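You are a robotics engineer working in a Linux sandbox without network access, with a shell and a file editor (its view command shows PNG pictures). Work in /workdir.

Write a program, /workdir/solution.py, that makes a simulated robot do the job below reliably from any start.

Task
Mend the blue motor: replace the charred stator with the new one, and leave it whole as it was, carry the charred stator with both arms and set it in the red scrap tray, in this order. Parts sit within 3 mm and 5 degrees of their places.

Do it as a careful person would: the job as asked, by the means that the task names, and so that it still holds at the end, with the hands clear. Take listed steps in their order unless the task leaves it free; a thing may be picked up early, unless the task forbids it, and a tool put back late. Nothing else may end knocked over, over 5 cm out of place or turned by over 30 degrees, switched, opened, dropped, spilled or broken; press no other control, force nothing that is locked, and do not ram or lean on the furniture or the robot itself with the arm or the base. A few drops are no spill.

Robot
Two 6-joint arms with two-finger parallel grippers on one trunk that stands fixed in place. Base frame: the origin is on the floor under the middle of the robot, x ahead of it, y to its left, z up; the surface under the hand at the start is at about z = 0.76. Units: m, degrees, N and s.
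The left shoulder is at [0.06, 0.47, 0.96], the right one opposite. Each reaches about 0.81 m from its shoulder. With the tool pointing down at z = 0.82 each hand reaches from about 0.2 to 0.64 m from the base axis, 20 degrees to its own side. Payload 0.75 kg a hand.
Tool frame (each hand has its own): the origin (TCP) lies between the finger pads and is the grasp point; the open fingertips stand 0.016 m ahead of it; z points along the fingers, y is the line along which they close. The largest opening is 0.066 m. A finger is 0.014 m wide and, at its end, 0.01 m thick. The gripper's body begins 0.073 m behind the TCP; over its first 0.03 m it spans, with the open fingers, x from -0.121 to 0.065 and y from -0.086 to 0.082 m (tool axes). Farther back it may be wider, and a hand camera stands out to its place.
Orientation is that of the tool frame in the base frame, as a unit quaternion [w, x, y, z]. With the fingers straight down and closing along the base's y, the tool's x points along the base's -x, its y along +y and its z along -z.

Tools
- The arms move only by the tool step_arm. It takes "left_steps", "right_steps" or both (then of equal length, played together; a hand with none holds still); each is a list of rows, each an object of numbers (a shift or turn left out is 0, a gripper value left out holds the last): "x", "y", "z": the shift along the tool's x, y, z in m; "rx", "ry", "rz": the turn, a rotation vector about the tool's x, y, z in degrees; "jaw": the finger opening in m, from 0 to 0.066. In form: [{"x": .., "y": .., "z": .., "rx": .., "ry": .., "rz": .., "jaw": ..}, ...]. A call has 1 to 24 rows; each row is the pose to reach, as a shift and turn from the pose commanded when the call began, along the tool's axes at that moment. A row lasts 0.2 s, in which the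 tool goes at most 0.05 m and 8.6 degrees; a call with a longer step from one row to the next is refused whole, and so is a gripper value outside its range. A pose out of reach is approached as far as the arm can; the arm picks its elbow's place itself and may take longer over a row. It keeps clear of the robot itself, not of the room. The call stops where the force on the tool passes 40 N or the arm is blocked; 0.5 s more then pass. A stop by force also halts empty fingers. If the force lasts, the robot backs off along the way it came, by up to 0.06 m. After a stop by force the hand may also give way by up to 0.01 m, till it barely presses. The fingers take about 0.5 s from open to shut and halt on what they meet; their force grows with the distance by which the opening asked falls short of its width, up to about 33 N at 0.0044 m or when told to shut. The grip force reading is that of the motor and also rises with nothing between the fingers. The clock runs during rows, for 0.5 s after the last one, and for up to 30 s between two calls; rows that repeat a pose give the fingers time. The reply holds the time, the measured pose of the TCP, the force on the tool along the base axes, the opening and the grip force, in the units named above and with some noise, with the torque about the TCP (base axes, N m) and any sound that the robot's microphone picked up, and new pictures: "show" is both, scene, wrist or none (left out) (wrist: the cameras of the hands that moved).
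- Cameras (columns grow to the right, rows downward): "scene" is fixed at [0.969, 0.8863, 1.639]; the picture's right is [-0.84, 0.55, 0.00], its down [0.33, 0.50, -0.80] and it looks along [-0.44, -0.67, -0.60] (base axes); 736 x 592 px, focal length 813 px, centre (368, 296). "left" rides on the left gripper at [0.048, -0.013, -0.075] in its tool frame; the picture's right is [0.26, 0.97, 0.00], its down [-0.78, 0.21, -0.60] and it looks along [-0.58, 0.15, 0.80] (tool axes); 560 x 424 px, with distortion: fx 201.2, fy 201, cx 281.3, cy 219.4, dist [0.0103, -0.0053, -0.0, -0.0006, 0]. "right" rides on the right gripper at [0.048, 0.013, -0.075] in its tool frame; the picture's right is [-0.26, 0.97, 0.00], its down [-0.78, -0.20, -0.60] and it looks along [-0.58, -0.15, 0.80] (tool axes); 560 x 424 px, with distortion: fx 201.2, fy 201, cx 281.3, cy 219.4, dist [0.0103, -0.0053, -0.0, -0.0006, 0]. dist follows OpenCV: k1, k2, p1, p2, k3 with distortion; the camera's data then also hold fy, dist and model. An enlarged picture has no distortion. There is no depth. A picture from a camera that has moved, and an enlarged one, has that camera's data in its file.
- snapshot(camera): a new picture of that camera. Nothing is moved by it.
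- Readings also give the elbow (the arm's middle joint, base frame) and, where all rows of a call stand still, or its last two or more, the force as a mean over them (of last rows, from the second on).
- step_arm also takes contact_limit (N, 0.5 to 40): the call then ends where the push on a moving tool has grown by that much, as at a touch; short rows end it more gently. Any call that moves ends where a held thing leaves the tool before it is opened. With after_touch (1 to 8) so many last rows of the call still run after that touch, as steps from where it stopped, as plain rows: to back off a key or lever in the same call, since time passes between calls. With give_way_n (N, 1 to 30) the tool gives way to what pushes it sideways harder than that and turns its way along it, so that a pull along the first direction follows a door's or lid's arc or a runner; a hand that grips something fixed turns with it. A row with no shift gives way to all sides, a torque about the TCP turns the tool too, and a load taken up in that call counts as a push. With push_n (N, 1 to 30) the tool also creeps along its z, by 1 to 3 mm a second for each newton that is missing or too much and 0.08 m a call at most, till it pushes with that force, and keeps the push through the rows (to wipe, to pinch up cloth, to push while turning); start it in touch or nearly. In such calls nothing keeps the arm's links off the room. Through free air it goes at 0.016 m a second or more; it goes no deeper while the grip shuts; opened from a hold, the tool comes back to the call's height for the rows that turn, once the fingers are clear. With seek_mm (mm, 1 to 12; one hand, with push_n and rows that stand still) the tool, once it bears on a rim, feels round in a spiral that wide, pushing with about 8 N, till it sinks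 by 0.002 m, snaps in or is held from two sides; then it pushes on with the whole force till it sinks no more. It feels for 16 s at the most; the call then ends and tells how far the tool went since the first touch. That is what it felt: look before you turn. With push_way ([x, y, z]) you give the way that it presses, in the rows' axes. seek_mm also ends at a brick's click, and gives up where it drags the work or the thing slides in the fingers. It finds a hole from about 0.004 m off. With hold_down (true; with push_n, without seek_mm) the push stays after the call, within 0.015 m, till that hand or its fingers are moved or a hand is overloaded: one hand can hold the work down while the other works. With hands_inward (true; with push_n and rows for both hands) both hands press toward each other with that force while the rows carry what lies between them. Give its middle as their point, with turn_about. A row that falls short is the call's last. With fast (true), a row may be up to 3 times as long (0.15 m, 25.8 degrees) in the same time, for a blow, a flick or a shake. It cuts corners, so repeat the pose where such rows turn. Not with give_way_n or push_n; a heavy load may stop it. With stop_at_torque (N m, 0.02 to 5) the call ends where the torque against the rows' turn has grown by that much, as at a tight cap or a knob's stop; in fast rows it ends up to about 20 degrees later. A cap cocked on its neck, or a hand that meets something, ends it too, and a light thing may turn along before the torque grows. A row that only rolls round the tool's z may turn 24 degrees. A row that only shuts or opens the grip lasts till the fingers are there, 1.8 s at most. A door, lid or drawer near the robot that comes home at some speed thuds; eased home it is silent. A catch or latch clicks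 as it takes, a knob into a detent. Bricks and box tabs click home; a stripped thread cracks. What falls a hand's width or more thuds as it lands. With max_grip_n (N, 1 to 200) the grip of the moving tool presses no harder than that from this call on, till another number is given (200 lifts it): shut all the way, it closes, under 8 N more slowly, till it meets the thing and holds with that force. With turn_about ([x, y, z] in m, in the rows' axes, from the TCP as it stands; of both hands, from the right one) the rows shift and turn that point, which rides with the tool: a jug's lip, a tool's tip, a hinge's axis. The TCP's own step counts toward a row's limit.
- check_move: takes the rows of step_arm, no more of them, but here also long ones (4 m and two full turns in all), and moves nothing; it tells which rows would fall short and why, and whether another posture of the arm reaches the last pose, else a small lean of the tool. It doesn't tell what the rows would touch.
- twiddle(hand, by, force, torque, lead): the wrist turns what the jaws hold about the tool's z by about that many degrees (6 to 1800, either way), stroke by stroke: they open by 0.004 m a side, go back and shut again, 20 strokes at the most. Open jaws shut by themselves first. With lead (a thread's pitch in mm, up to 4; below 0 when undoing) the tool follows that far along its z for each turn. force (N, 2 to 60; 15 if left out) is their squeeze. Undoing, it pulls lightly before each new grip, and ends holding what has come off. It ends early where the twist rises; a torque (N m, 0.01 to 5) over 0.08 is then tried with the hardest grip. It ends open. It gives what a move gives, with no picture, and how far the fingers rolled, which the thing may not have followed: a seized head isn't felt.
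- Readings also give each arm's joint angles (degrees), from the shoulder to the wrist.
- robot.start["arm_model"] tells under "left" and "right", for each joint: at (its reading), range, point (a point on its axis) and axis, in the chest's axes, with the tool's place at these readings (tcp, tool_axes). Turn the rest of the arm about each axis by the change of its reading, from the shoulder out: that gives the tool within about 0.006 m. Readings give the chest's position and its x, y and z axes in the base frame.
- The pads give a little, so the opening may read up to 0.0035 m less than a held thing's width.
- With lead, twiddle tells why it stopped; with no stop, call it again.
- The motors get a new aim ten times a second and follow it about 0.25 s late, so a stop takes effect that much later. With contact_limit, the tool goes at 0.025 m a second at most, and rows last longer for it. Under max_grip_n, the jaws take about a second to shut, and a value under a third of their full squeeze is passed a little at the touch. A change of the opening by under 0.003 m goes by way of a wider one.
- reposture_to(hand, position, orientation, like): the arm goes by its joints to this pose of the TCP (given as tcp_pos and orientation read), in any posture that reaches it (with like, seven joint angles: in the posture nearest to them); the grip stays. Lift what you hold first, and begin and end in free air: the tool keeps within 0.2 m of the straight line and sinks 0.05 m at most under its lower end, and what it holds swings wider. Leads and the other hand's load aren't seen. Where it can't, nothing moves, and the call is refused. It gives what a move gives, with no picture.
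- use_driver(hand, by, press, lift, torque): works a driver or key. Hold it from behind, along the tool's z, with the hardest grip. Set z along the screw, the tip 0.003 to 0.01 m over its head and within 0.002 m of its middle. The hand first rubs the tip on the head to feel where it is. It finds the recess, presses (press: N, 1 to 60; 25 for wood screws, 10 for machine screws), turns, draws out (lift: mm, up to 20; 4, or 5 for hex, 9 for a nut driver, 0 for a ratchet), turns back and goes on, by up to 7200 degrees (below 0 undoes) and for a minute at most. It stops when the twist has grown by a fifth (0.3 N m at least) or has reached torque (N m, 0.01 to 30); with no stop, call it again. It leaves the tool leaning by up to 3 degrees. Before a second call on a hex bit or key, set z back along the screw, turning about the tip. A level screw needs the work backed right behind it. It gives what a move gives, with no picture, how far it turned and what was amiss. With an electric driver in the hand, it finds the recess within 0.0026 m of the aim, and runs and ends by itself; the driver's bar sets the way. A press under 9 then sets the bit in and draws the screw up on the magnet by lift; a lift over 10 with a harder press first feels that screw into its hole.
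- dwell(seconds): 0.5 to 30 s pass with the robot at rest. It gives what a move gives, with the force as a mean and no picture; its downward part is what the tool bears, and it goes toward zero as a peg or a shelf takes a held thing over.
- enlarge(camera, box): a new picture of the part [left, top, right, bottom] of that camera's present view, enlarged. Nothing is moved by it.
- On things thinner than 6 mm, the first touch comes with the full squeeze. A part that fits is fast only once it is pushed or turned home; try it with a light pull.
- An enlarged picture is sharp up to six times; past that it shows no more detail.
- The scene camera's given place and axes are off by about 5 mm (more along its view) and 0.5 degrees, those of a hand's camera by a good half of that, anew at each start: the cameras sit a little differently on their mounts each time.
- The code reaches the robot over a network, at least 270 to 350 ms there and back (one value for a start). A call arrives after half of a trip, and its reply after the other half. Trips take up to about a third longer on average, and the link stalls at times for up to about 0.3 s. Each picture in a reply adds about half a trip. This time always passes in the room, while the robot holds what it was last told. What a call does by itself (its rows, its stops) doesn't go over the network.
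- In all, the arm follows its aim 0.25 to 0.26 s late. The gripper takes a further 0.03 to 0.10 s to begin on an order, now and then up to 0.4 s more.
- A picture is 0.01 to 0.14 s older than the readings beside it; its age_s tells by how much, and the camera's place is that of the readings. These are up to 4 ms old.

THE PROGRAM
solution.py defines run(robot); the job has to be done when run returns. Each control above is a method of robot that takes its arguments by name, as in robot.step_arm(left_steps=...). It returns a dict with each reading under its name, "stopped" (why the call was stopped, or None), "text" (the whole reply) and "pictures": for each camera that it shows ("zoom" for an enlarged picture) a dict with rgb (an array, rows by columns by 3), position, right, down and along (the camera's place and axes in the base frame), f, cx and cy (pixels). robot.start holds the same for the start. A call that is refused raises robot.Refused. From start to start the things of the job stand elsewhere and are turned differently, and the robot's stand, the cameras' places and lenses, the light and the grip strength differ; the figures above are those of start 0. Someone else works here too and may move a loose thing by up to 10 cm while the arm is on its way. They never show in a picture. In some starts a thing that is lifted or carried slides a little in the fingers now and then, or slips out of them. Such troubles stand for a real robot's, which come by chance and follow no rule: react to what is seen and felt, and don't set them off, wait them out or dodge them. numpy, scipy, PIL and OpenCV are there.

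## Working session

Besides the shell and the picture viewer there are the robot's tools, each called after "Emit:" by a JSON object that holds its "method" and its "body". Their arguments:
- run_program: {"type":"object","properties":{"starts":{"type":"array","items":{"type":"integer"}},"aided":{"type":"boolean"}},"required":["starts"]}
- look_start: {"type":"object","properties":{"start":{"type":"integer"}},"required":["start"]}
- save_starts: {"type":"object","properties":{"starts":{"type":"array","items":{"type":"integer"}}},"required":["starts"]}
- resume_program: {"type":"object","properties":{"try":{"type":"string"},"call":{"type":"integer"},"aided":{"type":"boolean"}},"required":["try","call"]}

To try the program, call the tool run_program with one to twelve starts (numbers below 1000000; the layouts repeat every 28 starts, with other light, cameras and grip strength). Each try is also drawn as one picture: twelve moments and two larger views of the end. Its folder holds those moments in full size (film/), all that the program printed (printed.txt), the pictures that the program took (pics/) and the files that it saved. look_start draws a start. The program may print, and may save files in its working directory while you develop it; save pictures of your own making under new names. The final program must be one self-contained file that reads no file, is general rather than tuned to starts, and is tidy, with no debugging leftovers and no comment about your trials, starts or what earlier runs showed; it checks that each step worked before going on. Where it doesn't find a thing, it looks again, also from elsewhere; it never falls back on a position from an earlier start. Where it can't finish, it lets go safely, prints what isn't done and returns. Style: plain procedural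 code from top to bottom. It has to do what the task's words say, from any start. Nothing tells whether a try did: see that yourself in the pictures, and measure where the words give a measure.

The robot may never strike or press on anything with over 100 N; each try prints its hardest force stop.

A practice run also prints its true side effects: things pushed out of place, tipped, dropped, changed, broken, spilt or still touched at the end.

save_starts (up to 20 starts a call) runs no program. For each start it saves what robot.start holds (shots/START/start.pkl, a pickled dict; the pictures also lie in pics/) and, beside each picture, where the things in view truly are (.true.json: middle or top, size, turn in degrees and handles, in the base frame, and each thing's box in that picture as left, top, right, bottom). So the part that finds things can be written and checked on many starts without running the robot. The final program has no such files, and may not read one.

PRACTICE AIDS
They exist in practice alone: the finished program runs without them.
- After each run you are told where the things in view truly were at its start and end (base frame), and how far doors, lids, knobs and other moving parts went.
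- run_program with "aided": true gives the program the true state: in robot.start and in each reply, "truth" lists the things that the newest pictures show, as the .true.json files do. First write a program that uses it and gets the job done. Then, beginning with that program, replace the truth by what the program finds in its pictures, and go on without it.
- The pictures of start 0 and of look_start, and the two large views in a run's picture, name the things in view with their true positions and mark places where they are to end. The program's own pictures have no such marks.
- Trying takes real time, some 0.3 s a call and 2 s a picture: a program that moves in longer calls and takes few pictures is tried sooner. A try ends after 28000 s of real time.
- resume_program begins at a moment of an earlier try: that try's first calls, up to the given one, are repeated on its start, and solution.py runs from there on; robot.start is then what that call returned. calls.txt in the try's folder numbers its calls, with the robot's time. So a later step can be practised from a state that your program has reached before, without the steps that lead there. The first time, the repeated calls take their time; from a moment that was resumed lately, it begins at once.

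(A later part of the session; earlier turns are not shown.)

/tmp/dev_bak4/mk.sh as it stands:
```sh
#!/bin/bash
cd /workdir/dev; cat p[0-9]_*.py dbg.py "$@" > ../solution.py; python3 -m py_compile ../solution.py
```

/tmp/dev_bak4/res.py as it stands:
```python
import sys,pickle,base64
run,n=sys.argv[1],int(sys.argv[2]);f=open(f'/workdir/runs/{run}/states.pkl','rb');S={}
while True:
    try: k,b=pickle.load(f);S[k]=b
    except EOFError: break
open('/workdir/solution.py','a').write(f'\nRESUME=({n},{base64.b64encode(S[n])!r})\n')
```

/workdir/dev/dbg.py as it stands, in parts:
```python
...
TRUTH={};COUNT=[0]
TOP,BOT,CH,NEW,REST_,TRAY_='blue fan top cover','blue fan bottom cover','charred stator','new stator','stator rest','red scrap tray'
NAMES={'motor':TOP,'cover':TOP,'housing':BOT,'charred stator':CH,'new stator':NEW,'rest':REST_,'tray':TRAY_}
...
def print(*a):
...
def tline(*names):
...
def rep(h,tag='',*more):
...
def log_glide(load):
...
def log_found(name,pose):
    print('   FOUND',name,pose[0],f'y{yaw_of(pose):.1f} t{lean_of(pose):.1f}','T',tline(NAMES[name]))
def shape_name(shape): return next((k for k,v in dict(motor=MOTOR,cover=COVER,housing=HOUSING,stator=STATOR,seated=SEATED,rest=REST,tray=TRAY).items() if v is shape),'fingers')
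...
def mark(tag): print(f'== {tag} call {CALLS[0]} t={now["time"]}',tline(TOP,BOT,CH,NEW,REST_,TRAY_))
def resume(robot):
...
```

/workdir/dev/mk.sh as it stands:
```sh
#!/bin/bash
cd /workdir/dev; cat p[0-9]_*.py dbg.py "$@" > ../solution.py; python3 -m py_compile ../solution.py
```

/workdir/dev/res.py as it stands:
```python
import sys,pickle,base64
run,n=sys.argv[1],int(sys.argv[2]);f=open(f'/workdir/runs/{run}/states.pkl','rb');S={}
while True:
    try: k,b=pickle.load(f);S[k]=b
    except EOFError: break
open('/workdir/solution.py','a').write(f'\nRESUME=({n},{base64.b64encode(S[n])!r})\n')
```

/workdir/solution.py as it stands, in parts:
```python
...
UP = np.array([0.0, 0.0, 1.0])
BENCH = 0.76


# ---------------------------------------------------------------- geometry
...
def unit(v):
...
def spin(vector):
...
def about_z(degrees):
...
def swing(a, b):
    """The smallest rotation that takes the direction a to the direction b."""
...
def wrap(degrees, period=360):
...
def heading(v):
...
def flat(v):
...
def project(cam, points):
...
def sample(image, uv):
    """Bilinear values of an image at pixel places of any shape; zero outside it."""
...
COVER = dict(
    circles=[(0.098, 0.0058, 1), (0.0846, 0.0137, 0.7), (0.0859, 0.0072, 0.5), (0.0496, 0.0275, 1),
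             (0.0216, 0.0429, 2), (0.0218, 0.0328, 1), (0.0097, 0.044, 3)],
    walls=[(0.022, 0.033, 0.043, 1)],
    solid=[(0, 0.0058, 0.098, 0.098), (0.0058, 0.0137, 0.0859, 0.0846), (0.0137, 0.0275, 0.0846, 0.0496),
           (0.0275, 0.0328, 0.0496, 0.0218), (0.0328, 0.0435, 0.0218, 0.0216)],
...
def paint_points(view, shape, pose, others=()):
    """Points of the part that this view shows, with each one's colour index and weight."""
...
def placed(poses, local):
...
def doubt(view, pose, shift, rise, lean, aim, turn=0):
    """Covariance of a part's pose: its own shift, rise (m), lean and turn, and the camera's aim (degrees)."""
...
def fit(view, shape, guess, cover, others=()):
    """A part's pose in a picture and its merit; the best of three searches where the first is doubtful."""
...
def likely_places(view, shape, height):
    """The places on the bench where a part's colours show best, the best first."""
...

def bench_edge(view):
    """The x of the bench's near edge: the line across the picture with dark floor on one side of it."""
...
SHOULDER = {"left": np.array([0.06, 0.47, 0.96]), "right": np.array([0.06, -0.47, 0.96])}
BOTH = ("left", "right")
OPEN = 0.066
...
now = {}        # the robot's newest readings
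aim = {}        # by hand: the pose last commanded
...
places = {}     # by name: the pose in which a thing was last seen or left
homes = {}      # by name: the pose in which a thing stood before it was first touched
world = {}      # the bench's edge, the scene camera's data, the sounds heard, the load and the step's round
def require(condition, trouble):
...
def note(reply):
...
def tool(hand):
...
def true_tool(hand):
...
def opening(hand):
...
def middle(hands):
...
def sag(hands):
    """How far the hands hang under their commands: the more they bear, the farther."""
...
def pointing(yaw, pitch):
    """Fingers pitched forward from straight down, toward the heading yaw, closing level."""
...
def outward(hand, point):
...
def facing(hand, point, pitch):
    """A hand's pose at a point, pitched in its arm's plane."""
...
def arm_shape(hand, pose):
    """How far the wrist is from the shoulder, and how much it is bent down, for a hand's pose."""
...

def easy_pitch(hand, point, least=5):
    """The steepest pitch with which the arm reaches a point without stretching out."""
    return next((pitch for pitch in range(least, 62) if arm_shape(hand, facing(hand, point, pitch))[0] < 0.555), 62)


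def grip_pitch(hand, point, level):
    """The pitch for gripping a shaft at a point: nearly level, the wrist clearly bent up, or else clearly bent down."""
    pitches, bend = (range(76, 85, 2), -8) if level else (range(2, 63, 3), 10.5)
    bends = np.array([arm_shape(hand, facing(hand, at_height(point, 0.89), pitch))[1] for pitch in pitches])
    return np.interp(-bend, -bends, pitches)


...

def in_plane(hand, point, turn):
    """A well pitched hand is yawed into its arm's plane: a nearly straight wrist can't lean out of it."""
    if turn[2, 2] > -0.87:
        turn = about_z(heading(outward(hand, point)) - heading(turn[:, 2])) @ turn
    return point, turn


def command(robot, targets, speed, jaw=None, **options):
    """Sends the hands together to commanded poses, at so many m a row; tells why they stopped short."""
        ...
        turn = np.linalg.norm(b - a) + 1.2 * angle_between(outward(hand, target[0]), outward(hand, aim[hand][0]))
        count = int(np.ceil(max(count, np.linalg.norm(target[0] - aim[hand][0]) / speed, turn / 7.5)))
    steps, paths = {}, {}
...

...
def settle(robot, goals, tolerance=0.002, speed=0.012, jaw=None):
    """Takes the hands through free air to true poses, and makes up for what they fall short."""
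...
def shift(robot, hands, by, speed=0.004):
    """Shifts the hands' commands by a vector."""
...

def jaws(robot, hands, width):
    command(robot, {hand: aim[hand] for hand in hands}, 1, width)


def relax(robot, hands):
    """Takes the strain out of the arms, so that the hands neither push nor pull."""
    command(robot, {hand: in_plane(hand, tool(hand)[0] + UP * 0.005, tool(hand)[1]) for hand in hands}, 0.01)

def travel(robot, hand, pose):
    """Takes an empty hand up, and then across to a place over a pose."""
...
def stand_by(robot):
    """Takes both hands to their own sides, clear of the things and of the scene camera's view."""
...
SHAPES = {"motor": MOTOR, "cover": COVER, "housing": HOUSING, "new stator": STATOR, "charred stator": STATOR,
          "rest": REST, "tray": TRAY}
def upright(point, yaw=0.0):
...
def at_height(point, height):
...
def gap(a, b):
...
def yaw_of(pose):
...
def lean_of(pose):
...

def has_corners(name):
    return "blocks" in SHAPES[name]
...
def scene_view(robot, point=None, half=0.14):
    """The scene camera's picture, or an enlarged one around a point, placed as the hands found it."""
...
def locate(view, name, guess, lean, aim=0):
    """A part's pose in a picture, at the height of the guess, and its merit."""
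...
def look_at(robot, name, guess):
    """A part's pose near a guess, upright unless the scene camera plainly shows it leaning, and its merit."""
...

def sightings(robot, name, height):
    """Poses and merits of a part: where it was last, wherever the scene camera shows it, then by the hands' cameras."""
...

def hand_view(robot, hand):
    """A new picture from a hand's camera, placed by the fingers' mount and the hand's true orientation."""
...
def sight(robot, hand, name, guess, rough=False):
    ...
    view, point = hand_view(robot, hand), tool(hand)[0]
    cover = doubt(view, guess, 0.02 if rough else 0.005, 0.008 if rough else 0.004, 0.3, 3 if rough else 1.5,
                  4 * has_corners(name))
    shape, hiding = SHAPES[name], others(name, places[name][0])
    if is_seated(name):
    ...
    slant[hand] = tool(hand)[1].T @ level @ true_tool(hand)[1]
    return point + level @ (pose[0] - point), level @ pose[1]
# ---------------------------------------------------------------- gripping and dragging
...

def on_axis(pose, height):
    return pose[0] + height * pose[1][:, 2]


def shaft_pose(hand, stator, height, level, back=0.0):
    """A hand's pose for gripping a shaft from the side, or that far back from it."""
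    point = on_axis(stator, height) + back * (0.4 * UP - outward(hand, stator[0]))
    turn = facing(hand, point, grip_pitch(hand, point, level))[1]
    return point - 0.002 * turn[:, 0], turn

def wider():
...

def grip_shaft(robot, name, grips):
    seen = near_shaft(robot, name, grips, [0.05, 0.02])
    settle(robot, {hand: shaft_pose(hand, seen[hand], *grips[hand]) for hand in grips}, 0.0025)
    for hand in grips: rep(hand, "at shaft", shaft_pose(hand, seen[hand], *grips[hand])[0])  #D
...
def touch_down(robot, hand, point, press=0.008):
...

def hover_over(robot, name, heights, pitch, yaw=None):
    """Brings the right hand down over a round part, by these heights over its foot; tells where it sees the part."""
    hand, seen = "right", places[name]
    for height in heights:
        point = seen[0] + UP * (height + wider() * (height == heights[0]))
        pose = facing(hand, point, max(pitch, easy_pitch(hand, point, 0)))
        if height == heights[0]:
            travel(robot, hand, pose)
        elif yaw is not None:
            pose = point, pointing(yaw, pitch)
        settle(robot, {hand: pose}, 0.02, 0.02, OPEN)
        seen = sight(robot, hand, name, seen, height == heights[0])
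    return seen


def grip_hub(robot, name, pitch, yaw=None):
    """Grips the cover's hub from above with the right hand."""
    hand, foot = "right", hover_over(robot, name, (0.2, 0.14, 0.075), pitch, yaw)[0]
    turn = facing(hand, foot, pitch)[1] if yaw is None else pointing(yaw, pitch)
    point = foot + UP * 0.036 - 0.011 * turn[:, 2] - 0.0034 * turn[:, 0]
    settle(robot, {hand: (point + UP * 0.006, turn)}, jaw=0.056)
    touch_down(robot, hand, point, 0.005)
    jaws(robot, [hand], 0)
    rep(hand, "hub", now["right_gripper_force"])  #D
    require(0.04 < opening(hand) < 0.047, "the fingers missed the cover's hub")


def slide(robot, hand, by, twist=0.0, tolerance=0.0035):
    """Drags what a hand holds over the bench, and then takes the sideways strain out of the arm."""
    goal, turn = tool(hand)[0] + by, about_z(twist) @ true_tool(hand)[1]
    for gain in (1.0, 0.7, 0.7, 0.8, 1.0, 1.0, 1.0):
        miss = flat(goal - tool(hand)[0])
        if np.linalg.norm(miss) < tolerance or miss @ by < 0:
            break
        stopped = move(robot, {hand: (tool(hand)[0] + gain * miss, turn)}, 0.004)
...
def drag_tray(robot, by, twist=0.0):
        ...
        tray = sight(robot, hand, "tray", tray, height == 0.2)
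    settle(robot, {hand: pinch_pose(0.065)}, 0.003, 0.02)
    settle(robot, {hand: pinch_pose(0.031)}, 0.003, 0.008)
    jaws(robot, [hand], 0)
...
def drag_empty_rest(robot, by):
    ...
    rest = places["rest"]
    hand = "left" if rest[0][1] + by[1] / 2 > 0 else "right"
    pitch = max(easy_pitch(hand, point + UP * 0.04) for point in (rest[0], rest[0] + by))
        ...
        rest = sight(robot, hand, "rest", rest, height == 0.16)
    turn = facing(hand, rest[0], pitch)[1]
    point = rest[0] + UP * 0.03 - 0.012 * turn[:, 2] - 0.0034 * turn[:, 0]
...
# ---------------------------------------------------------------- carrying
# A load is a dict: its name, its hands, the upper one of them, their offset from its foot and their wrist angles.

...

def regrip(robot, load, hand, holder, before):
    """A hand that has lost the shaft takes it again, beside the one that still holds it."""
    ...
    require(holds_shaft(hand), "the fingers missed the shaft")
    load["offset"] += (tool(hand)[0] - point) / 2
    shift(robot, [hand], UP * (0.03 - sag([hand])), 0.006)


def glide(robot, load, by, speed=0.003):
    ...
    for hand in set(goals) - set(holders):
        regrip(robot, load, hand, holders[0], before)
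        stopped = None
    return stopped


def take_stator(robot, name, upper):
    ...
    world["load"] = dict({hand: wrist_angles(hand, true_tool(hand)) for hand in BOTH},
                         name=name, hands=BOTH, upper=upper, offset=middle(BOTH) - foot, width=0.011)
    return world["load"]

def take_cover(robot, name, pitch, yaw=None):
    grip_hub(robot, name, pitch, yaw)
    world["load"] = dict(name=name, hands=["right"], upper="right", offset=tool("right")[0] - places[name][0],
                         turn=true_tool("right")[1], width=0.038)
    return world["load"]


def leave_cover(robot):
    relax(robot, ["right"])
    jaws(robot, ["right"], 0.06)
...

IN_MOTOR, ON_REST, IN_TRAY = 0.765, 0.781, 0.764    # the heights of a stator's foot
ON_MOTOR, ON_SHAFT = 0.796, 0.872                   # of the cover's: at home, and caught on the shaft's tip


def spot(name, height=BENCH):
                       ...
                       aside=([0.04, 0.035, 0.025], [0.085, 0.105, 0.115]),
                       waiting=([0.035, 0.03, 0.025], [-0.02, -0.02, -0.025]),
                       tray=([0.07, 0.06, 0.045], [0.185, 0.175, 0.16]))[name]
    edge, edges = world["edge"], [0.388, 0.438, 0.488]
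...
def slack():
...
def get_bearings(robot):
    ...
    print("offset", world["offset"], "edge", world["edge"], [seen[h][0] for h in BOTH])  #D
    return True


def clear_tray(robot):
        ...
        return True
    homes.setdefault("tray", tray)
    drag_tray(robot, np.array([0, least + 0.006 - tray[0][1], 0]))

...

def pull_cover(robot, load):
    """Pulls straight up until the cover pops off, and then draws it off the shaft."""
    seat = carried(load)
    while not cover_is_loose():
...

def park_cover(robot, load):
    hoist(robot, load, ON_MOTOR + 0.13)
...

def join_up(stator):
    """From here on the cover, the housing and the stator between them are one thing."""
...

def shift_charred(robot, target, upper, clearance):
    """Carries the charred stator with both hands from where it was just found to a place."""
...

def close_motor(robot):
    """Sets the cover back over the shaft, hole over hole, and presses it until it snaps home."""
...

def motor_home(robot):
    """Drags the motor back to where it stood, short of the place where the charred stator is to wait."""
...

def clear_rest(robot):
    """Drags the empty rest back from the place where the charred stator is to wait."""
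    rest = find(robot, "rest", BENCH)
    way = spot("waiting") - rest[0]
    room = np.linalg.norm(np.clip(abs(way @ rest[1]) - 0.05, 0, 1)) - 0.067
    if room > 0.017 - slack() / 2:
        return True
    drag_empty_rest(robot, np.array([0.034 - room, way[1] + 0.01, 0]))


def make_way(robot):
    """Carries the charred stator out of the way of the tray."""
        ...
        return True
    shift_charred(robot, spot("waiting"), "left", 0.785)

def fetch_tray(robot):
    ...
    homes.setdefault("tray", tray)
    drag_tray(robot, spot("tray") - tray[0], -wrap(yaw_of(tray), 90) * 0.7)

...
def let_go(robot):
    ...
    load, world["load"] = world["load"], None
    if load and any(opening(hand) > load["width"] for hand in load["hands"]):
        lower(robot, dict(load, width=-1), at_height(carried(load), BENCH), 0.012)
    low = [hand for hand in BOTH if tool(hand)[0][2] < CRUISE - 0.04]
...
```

```bash
cd /workdir && cp -r dev /tmp/dev_bak5 && python3 - <<'P'
import re
def sub(f,a,b):
    s=open(f).read(); assert s.count(a)==1,(f,a,s.count(a)); open(f,'w').write(s.replace(a,b))
def between(f,a,b,new):
    s=open(f).read(); i=s.index(a); j=s.index(b,i); open(f,'w').write(s[:i]+new+s[j:])
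p0,p1,p3,p4,p5,p6=[f'dev/{n}.py' for n in 'p0_head p1_vision p3_motion p4_look p5_hands p6_job'.split()]
sub(p0,'BENCH = 0.76','''BENCH = 0.76
IN_MOTOR, ON_REST, IN_TRAY = 0.765, 0.781, 0.764    # the heights of a stator's foot
ON_MOTOR, ON_SHAFT = 0.796, 0.872                   # of the cover's: at home, and caught on the shaft's tip''')
sub(p6,'''IN_MOTOR, ON_REST, IN_TRAY = 0.765, 0.781, 0.764    # the heights of a stator's foot
ON_MOTOR, ON_SHAFT = 0.796, 0.872                   # of the cover's: at home, and caught on the shaft's tip

''','')
# vision
sub(p1,'def bench_edge(view):','''def likely_falls(view, foot):
    """The poses of a cover fallen on an open motor at a place that suit a picture's colours best."""
    def blueness(pose):
        spots, _, tints = paint_points(view, COVER, pose)
        return sample(view["blue"], project(view, placed(pose, spots))) @ tints

    falls = [(0, 0.075, 5), (0, 0.111, 17), (0, 0.115, 45), (0.053, 0.079, 54), (0.09, 0.05, 33), (0.125, 0.028, 17),
             (0.17, 0.02, 12)]      # how far out and up it lies, and how much it leans
    poses = [(foot + about_z(way) @ [out, 0, up], spin(about_z(way)[:, 1] * np.radians(lean)))
             for out, up, lean in falls for way in range(0, 360, 20)]
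    return sorted(poses, key=blueness)[-6:]


def bench_edge(view):''')
# motion
between(p3,'def easy_pitch(','def grip_pitch(','''def easy_pitch(hand, point, least=5):
    """The steepest pitch with which the arm reaches a point without stretching out, short of a straight wrist."""
    for pitch in range(least, 62):
        span, bend = arm_shape(hand, facing(hand, point, pitch))
        if span < 0.555 or bend < 13:
            break
    return pitch


''')
between(p3,'def in_plane(','def command(','''def in_plane(hand, point, turn):
    """A hand pitched well forward is yawed into its arm's plane: a nearly straight wrist can't lean out of it."""
    yaw = wrap(heading(outward(hand, point)) - heading(turn[:, 2]))
    return point, about_z(yaw) @ turn if turn[2, 2] > -0.87 and abs(yaw) < 14 else turn


''')
sub(p3,'turn / 7.5)))','turn / 6.3)))')
sub(p3,'''def jaws(robot, hands, width):
    command(robot, {hand: aim[hand] for hand in hands}, 1, width)
''','''def jaws(robot, hands, width):
    """Opens or shuts the fingers. A stop by force halts them, so the order is then given again."""
    for _ in range(3):
        command(robot, {hand: aim[hand] for hand in hands}, 1, width)
        if not now["stopped"]:
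            break
''')
# looking
between(p4,'def sightings(','def hand_view(','''def scene_sightings(robot, name, height):
    """Poses and merits of a part: where it was last, and then wherever the scene camera shows its colours."""
    yaw = yaw_of(places[name]) if name in places else -90
    if name in places:
        yield look_at(robot, name, upright(at_height(places[name][0], height), yaw))
    if name == "cover":
        yield look_at(robot, name, upright(at_height(places["housing"][0], ON_MOTOR), yaw))
    for turn in (0, 30) if has_corners(name) else (0,):
        for guess in likely_places(scene_view(robot), SHAPES[name], height):
            yield look_at(robot, name, upright(guess, yaw + turn))


def hand_sightings(robot, name, height):
    """Poses and merits of a part, as each hand's camera shows it from high over its half of the bench."""
    for hand, point in (("right", np.array([0.44, -0.22, 1.11])), ("left", np.array([0.44, 0.17, 1.11]))):
        pose = facing(hand, point, easy_pitch(hand, point))
        travel(robot, hand, pose)
        settle(robot, {hand: pose}, 0.02, 0.02, OPEN)
        view = hand_view(robot, hand)
        stand_by(robot)
        if name == "cover":
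            falls = likely_falls(view, places["housing"][0])
            yield max((fit(view, COVER, fall, doubt(view, fall, 0.015, 0.012, 8, 2)) for fall in falls), key=merit_of)
        for guess in likely_places(view, SHAPES[name], height):
            if gap(guess, point) < 0.27:
                pose, merit = locate(view, name, upright(guess, -90), 0.2, 3)
                yield upright(pose[0], yaw_of(pose)), merit


def best_of(name, sightings, best=(None, 0)):
    """The first plain sighting of a part, or else the best one, passing over those of its twin."""
    twins = [pose[0] for other, pose in places.items() if other != name and SHAPES[other] is SHAPES[name]]
    for pose, merit in sightings:
        if merit > best[1] and all(gap(pose[0], twin) > 0.06 for twin in twins):
            best = pose, merit
        if best[1] > 0.93:
            break
    return best


def find(robot, name, height):
    """The pose of a part that stands at a height; the cover may also have fallen on the motor."""
    best = best_of(name, scene_sightings(robot, name, height))
    if best[1] < (0.93 if name == "cover" else 0.72):
        best = best_of(name, hand_sightings(robot, name, height), best)
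    require(best[1] > 0.72, f"the {name} isn't seen")
    places[name] = best[0]
    log_found(name, best[0])  #D
    return best[0]


def confirm(robot, name, hands):
    """Looks once more at a part that the hands have just gripped, as someone may have moved it meanwhile."""
    pose, merit = locate(scene_view(robot, places[name][0] + UP * 0.04), name, places[name], 0.2)
    if merit > 0.72:
        places[name] = pose
    log_found("gripped " + name, places[name])  #D
    require(gap(middle(hands), on_axis(places[name], 0.1)) < 0.03, f"the {name} has been moved")
    return places[name]


''')
sub(p4,'def has_corners(name):','''def on_axis(pose, height):
    return pose[0] + height * pose[1][:, 2]


def merit_of(sighting):
    return sighting[1]


def has_corners(name):''')
sub(p4,'''    cover = doubt(view, guess, 0.02 if rough else 0.005, 0.008 if rough else 0.004, 0.3, 3 if rough else 1.5,
                  4 * has_corners(name))
''','''    shift, rise, turn = (0.02, 0.008, 3) if rough else (0.005, 0.004, 1.5)
    askew = np.sin(np.radians(lean_of(guess)))
    cover = doubt(view, guess, shift, rise + shift * askew, 0.3 + 2 * turn * askew, turn, 4 * has_corners(name))
''')
sub(p4,'''    return point + level @ (pose[0] - point), level @ pose[1]''','''    foot = point + level @ (pose[0] - point)
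    require(gap(foot, places[name][0]) < 0.045, f"the {name} has been moved")
    return foot, level @ pose[1]''')
# hands
sub(p5,'''def on_axis(pose, height):
    return pose[0] + height * pose[1][:, 2]


''','')
between(p5,'def hover_over(','def slide(','''def hover_over(robot, name, heights, pitch, yaw=None):
    """Brings the right hand down a round part's axis, by these heights over its foot; tells where it sees the part."""
    hand, seen = "right", places[name]
    tip = swing(UP, seen[1][:, 2])
    for height in heights:
        first = height == heights[0]
        point = on_axis(seen, height + wider() * first)
        if first or yaw is None:
            pose = point, tip @ facing(hand, point, max(pitch, easy_pitch(hand, seen[0] + UP * height, 0)))[1]
        else:
            pose = point, tip @ pointing(yaw, pitch)
        if first:
            travel(robot, hand, pose)
        settle(robot, {hand: pose}, 0.02, 0.02, OPEN)
        seen = sight(robot, hand, name, seen, first)
    return seen


def grip_hub(robot, name, pitch, yaw=None):
    """Grips the cover's hub with the right hand, as deep as its dome allows."""
    hand, seen = "right", hover_over(robot, name, (0.2, 0.14, 0.075), pitch, yaw)
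    turn = swing(UP, seen[1][:, 2]) @ (facing(hand, seen[0], pitch)[1] if yaw is None else pointing(yaw, pitch))
    point = on_axis(seen, 0.036) - 0.011 * turn[:, 2] - 0.0034 * turn[:, 0]
    settle(robot, {hand: (point + 0.006 * seen[1][:, 2], turn)}, jaw=0.056)
    if lies_firm(places[name]):
        touch_down(robot, hand, point, 0.005)
    else:
        settle(robot, {hand: (point, turn)}, 0.0025, 0.004)
    jaws(robot, [hand], 0)
    rep(hand, "hub", now["right_gripper_force"])  #D
    require(0.04 < opening(hand) < 0.05, "the fingers missed the cover's hub")


''')
sub(p5,'def hover_over(','''def lies_firm(cover):
    """Whether the cover lies level, on the bench or on the housing."""
    return lean_of(cover) < 3 and min(abs(cover[0][2] - BENCH), abs(cover[0][2] - ON_MOTOR)) < 0.003


def hover_over(''')
sub(p5,'''    settle(robot, {hand: pinch_pose(0.065)}, 0.003, 0.02)
''','''    homes.setdefault("tray", places["tray"])
    settle(robot, {hand: pinch_pose(0.065)}, 0.003, 0.02)
''')
sub(p6,'''        return True
    homes.setdefault("tray", tray)
    drag_tray(robot, np.array''','''        return True
    drag_tray(robot, np.array''')
sub(p6,'''    homes.setdefault("tray", tray)
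    drag_tray(robot, spot''','''    drag_tray(robot, spot''')
between(p5,'''    hand = "left" if rest[0][1]''','''    turn = facing(hand, rest[0], pitch)[1]''','''    hand = min(BOTH, key=lambda hand: max(gap(point, SHOULDER[hand]) for point in (rest[0], rest[0] + by)))
    pitch = max(easy_pitch(hand, point + UP * 0.04) for point in (rest[0], rest[0] + by))
    for height, back in ((0.16, 0.09), (0.09, 0.03)):
        point = rest[0] + UP * height - back * outward(hand, rest[0])
        pose = facing(hand, point, min(pitch, grip_pitch(hand, point, False)))
        if height == 0.16:
            travel(robot, hand, pose)
        settle(robot, {hand: pose}, 0.02, 0.02, OPEN)
        rest = sight(robot, hand, "rest", rest, height == 0.16)
''')
sub(p5,'''# A load is a dict: its name, its hands, the upper one of them, their offset from its foot and their wrist angles.''','''# A load is a dict: its name, its hands, the upper one of them, their offset from its foot and the least opening that
# holds it; for a stator the hands' wrist angles and how far apart they are, for the cover the hand's turn.''')
sub(p5,'''def regrip(robot''','''def apart():
    """How much higher the left hand is than the right one."""
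    return tool("left")[0][2] - tool("right")[0][2]


def even_out(robot, load):
    """Where one hand has slid up the shaft, shares the weight out again, and allows for the load hanging lower."""
    slid = apart() - load["apart"]
    if abs(slid) > 0.007:
        print("slid", slid)  #D
        load["apart"] += slid
        load["offset"][2] += abs(slid) / 2
        if not now["stopped"]:
            command(robot, {hand: (aim[hand][0] + UP * slid * share, aim[hand][1])
                            for hand, share in zip(BOTH, (0.5, -0.5))}, 0.004)


def regrip(robot''')
sub(p5,'''    load["offset"] += (tool(hand)[0] - point) / 2
''','''    load["offset"] += (tool(hand)[0] - point) / 2
    load["apart"] = apart()
''')
sub(p5,'''        regrip(robot, load, hand, holders[0], before)
        stopped = None
''','''        regrip(robot, load, hand, holders[0], before)
        stopped = None
    if "apart" in load:
        even_out(robot, load)
''')
sub(p5,'''    grip_shaft(robot, name, grips)
    if lean_of(stator) > 2:''','''    grip_shaft(robot, name, grips)
    stator = confirm(robot, name, BOTH)
    if lean_of(stator) > 2:''')
sub(p5,'''name=name, hands=BOTH, upper=upper, offset=middle(BOTH) - foot, width=0.011)''','''name=name, hands=BOTH, upper=upper, offset=middle(BOTH) - foot, width=0.011, apart=apart())''')
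between(p5,'def take_cover(','def leave_cover(','''def take_cover(robot, name, pitch, yaw=None):
    grip_hub(robot, name, pitch, yaw)
    offset = tool("right")[0] - confirm(robot, name, ["right"])[0] if lies_firm(places[name]) else UP * 0.047
    world["load"] = dict(name=name, hands=["right"], upper="right", offset=offset, width=0.038,
                         turn=true_tool("right")[1])
    return world["load"]


''')
# job
sub(p6,'''                       waiting=([0.035, 0.03, 0.025], [-0.02, -0.02, -0.025]),
                       tray=([0.07, 0.06, 0.045], [0.185, 0.175, 0.16]))[name]''','''                       waiting=([0.035, 0.03, 0.025], [-0.02, -0.02, -0.035]),
                       back=([0.195, 0.19, 0.18], [-0.005, -0.02, -0.065]),
                       tray=([0.07, 0.06, 0.045], [0.185, 0.175, 0.15]))[name]''')
between(p6,'def pull_cover(','def park_cover(','''def pull_cover(robot, load, stator):
    """Pulls straight up until the cover pops off, and then draws it off the stator's shaft."""
    seat, start = carried(load), carried(load)
    while not cover_is_loose():
        seat = carried(load)
        require(seat[2] < ON_MOTOR + 0.004, "the fingers slide up the cover's hub")
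        require(sag(["right"]) < 0.06 and not shift(robot, ["right"], UP * 0.005), "the cover doesn't come off")
        log_glide(load)  #D
    turn = places.pop("motor")[1]
    for name, height in (("housing", BENCH), (stator, IN_MOTOR), ("cover", ON_MOTOR)):
        places[name] = at_height(seat, height), turn
    load["name"] = "cover"
    for height in (0.03, 0.06, 0.1, 0.135):
        glide(robot, load, 0.6 * flat(seat - carried(load)) + UP * (ON_MOTOR + height - carried(load)[2]), 0.005)


'''.replace('seat, start = carried(load), carried(load)','seat = carried(load)'))
between(p6,'def join_up(','def shift_charred(','''def rescue_cover(robot):
    """Picks the cover up from where it has fallen, along its own axis, levels it and lays it aside."""
    point, turn = places["cover"]
    load = take_cover(robot, "cover", easy_pitch("right", point + UP * 0.19) if lean_of((point, turn)) < 25 else 5)
    glide(robot, load, 0.035 * turn[:, 2])
    hoist(robot, load, ON_MOTOR + 0.14)
    load["turn"] = swing(turn[:, 2], UP) @ load["turn"]
    glide(robot, load, UP * 0.002)
    park_cover(robot, load)


def join_up(stator):
    """From here on the cover, the housing and the stator between them are one thing."""
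    places["motor"] = places.pop("cover")
    world["holes"] = yaw_of(places.pop("housing"))
    del places[stator]


def find_cover(robot, stator):
    """The loose cover's pose, or None if it is on the housing, round that stator."""
    if "cover" in places:
        cover = find(robot, "cover", BENCH)
        if not lies_firm(cover) or gap(cover[0], places["housing"][0]) > 0.03:
            return cover
        join_up(stator)


def open_motor(robot):
    """Drags the motor between the arms, pulls its cover off and lays that aside."""
    cover = find_cover(robot, "charred stator")
    if cover and lies_firm(cover) and gap(cover[0], spot("cover")) < 0.07:
        find(robot, "housing", BENCH)
        return True
    if cover:
        return rescue_cover(robot)
    motor = find(robot, "motor", ON_MOTOR)
    target = spot("motor", ON_MOTOR) + 0.5 * flat(places["new stator"][0] - spot("rest")) + [0.002, 0.005, 0]
    pitch = max(easy_pitch("right", motor[0] + UP * 0.05), easy_pitch("right", target + UP * 0.19))
    load = take_cover(robot, "motor", max(pitch, 10 if world["round"] % 2 else 22))
    homes.setdefault("motor", places["motor"])
    relax(robot, ["right"])
    slide(robot, "right", flat(target - carried(load)))
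    mark("pop")  #D
    pull_cover(robot, load, "charred stator")
    park_cover(robot, load)


''')
between(p6,'def close_motor(','def motor_home(','''def put_cover_on(robot):
    """Sets the cover over the shaft, hole over hole, and presses it until it snaps home."""
    hand, housing, cover = "right", find(robot, "housing", BENCH), places["cover"]
    target, twist = at_height(find_stator(robot, "new stator")[0], ON_MOTOR), wrap(yaw_of(housing) - yaw_of(cover), 120)
    pitch = max(easy_pitch(hand, cover[0] + UP * 0.05), easy_pitch(hand, target + UP * 0.19))
    load = take_cover(robot, "cover", pitch, heading(outward(hand, target)) - twist)
    mark("cover gripped")  #D
    hoist(robot, load, ON_MOTOR + 0.13)
    load["turn"], places["cover"] = about_z(twist) @ load["turn"], (carried(load), housing[1])
    carry(robot, load, target + UP * 0.13, 0.006, 0.3, 0.01)
    glide(robot, load, flat(target - carried(load)) + UP * (target[2] + 0.125 - carried(load)[2]))
    mark("cover over")  #D
    for _ in range(4):
        line_up_cover(robot, load, target, housing[1])
        if lower(robot, load, target + UP * 0.086, 0.02, 0.002, True) < 0.003:
            lower(robot, load, target + UP * 0.068, 0.006, 0.002, True)
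        if carried(load)[2] < ON_MOTOR + 0.072:
            lower(robot, load, target + UP * 0.022, 0.016, 0.008, True)
            line_up_cover(robot, load, target, housing[1])
            lower(robot, load, target, 0.01, 0.016)
        print("left over", carried(load)[2] - ON_MOTOR)  #D
        if not cover_is_loose():
            leave_cover(robot)
            return join_up("new stator")
        if 0.068 < carried(load)[2] - ON_MOTOR < 0.092:
            load["offset"][2] += carried(load)[2] - ON_SHAFT
        hoist(robot, load, carried(load)[2] + 0.012)
    park_cover(robot, load)


def close_motor(robot):
    """Puts the cover on. Where that goes wrong, lays it aside again and checks the stator before the next try."""
    cover = find_cover(robot, "new stator")
    if not cover:
        motor = find(robot, "motor", ON_MOTOR)
        if not cover_is_loose() and abs(wrap(yaw_of(motor) - world["holes"], 120)) < 3.8 + 0.2 * world["round"]:
            return True
        load = take_cover(robot, "motor", max(easy_pitch("right", motor[0] + UP * 0.19), 16))
        pull_cover(robot, load, "new stator")
        park_cover(robot, load)
    elif lies_firm(cover):
        put_cover_on(robot)
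    else:
        rescue_cover(robot)
    if "cover" in places:
        for step in (put_in_new, turn_new):
            see_through(robot, step)


''')
between(p6,'def clear_rest(','def make_way(','''def clear_rest(robot):
    """Drags the empty rest back from the place where the charred stator is to wait."""
    rest = find(robot, "rest", BENCH)
    room = np.linalg.norm(np.clip(abs((spot("waiting") - rest[0]) @ rest[1]) - 0.05, 0, 1)) - 0.067
    if room > 0.016 - slack() / 2:
        return True
    drag_empty_rest(robot, spot("back") - rest[0])


''')
sub(p6,'shift_charred(robot, spot("waiting"), "left", 0.785)','shift_charred(robot, spot("waiting"), "left", 0.79)')
sub(p6,'''    if load and any(opening(hand) > load["width"] for hand in load["hands"]):
        lower(''','''    if load and load["name"] == "cover" and opening("right") > load["width"]:
        park_cover(robot, load)
    elif load and any(opening(hand) > load["width"] for hand in load["hands"]):
        lower(''')
sub('dev/dbg.py',"tline(NAMES[name]))","tline(NAMES[name.replace('gripped ','')]))")
P
cat > dev/e21.py <<'P'
def run(robot):
    robot=resume(robot);load=world['load'];h=places['housing'][0]
    for dist,way in DROPS:
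        d=about_z(way)@unit(flat(spot('cover')-h))
        if not load:
            stand_by(robot);cover=find_cover(robot,'new stator')
            if not cover or not lies_firm(cover): print('NOT RECOVERED');break
            load=take_cover(robot,'cover',10);hoist(robot,load,ON_MOTOR+0.13)
            carry(robot,load,at_height(h+d*dist,ON_MOTOR+0.13),0.006,0.3,0.01)
        glide(robot,load,flat(h+d*dist-carried(load)),0.006)
        jaws(robot,['right'],0.06);world['load']=load=None
        note(robot.dwell(seconds=2));stand_by(robot);scene_view(robot)
        print('DROP',dist,way,TRUTH[TOP],tline(BOT,NEW))
        def rescue(robot):
            cover=find_cover(robot,'new stator')
            if not cover or lies_firm(cover): return True
            rescue_cover(robot)
        print('RESULT',see_through(robot,rescue),world['round'],tline(TOP,BOT,NEW))
        if 'housing' not in places: break
        h=find(robot,'housing',BENCH)[0]
    see_through(robot,close_motor)
    mark('end')
P
dev/mk.sh e21.py; python3 dev/res.py 043_start28 225; echo "DROPS=[(0.04,0),(0.115,0),(0.02,0),(0.009,0),(0.08,0),(0.16,0),(0.03,180),(0.03,90),(0.03,-90)]" >> solution.py
```

```text
(no output)
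```

Emit:
{"method": "resume_program", "body": {"try": "043_start28", "call": 225, "aided": true}}

```text
start 28: the program ran to its end; ended at 1506 s after 644 calls; force stops 0; side effects: mf top was dropped, not set down; picture: runs/048_start28/film.png
truly, at the start (base frame, m): blue fan bottom cover middle [0.511, -0.281, 0.778], turned -90.0 degrees; new stator middle [0.509, 0.032, 0.853], turned -55.0 degrees; blue fan top cover middle [0.511, -0.281, 0.818], turned -90.0 degrees; charred stator middle [0.511, -0.281, 0.837], turned -90.0 degrees; scrap top [0.544, 0.28, 0.764], turned -85.0 degrees; stator rest middle [0.509, 0.032, 0.775], turned -55.0 degrees; grey fan top cover middle [0.758, -0.378, 0.833], turned 130.0 degrees; grey fan stator middle [0.758, -0.378, 0.853], turned 130.0 degrees; grey fan bottom cover middle [0.758, -0.378, 0.794], turned 130.0 degrees
truly, at the end (base frame, m): blue fan bottom cover middle [0.435, -0.157, 0.778], turned -85.0 degrees; new stator middle [0.435, -0.152, 0.838], turned -85.0 degrees; blue fan rotor ring middle [0.435, -0.157, 0.793], turned -85.0 degrees; blue fan top cover middle [0.423, -0.093, 0.853], turned -102.0 degrees; charred stator middle [0.434, 0.085, 0.832], turned -68.0 degrees; scrap top [0.544, 0.28, 0.764], turned -85.0 degrees; red scrap tray middle [0.544, 0.28, 0.777], turned -85.0 degrees
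truly, parts that move: tare key slides from 0 (shut) to 2 (open) mm: -0 at the start, -0 to -0 on the way, -0 at the end; combination pliers handle turns from 0 (shut) to 32 (open) degrees: 0 at the start, 0 to 0 on the way, 0 at the end
```

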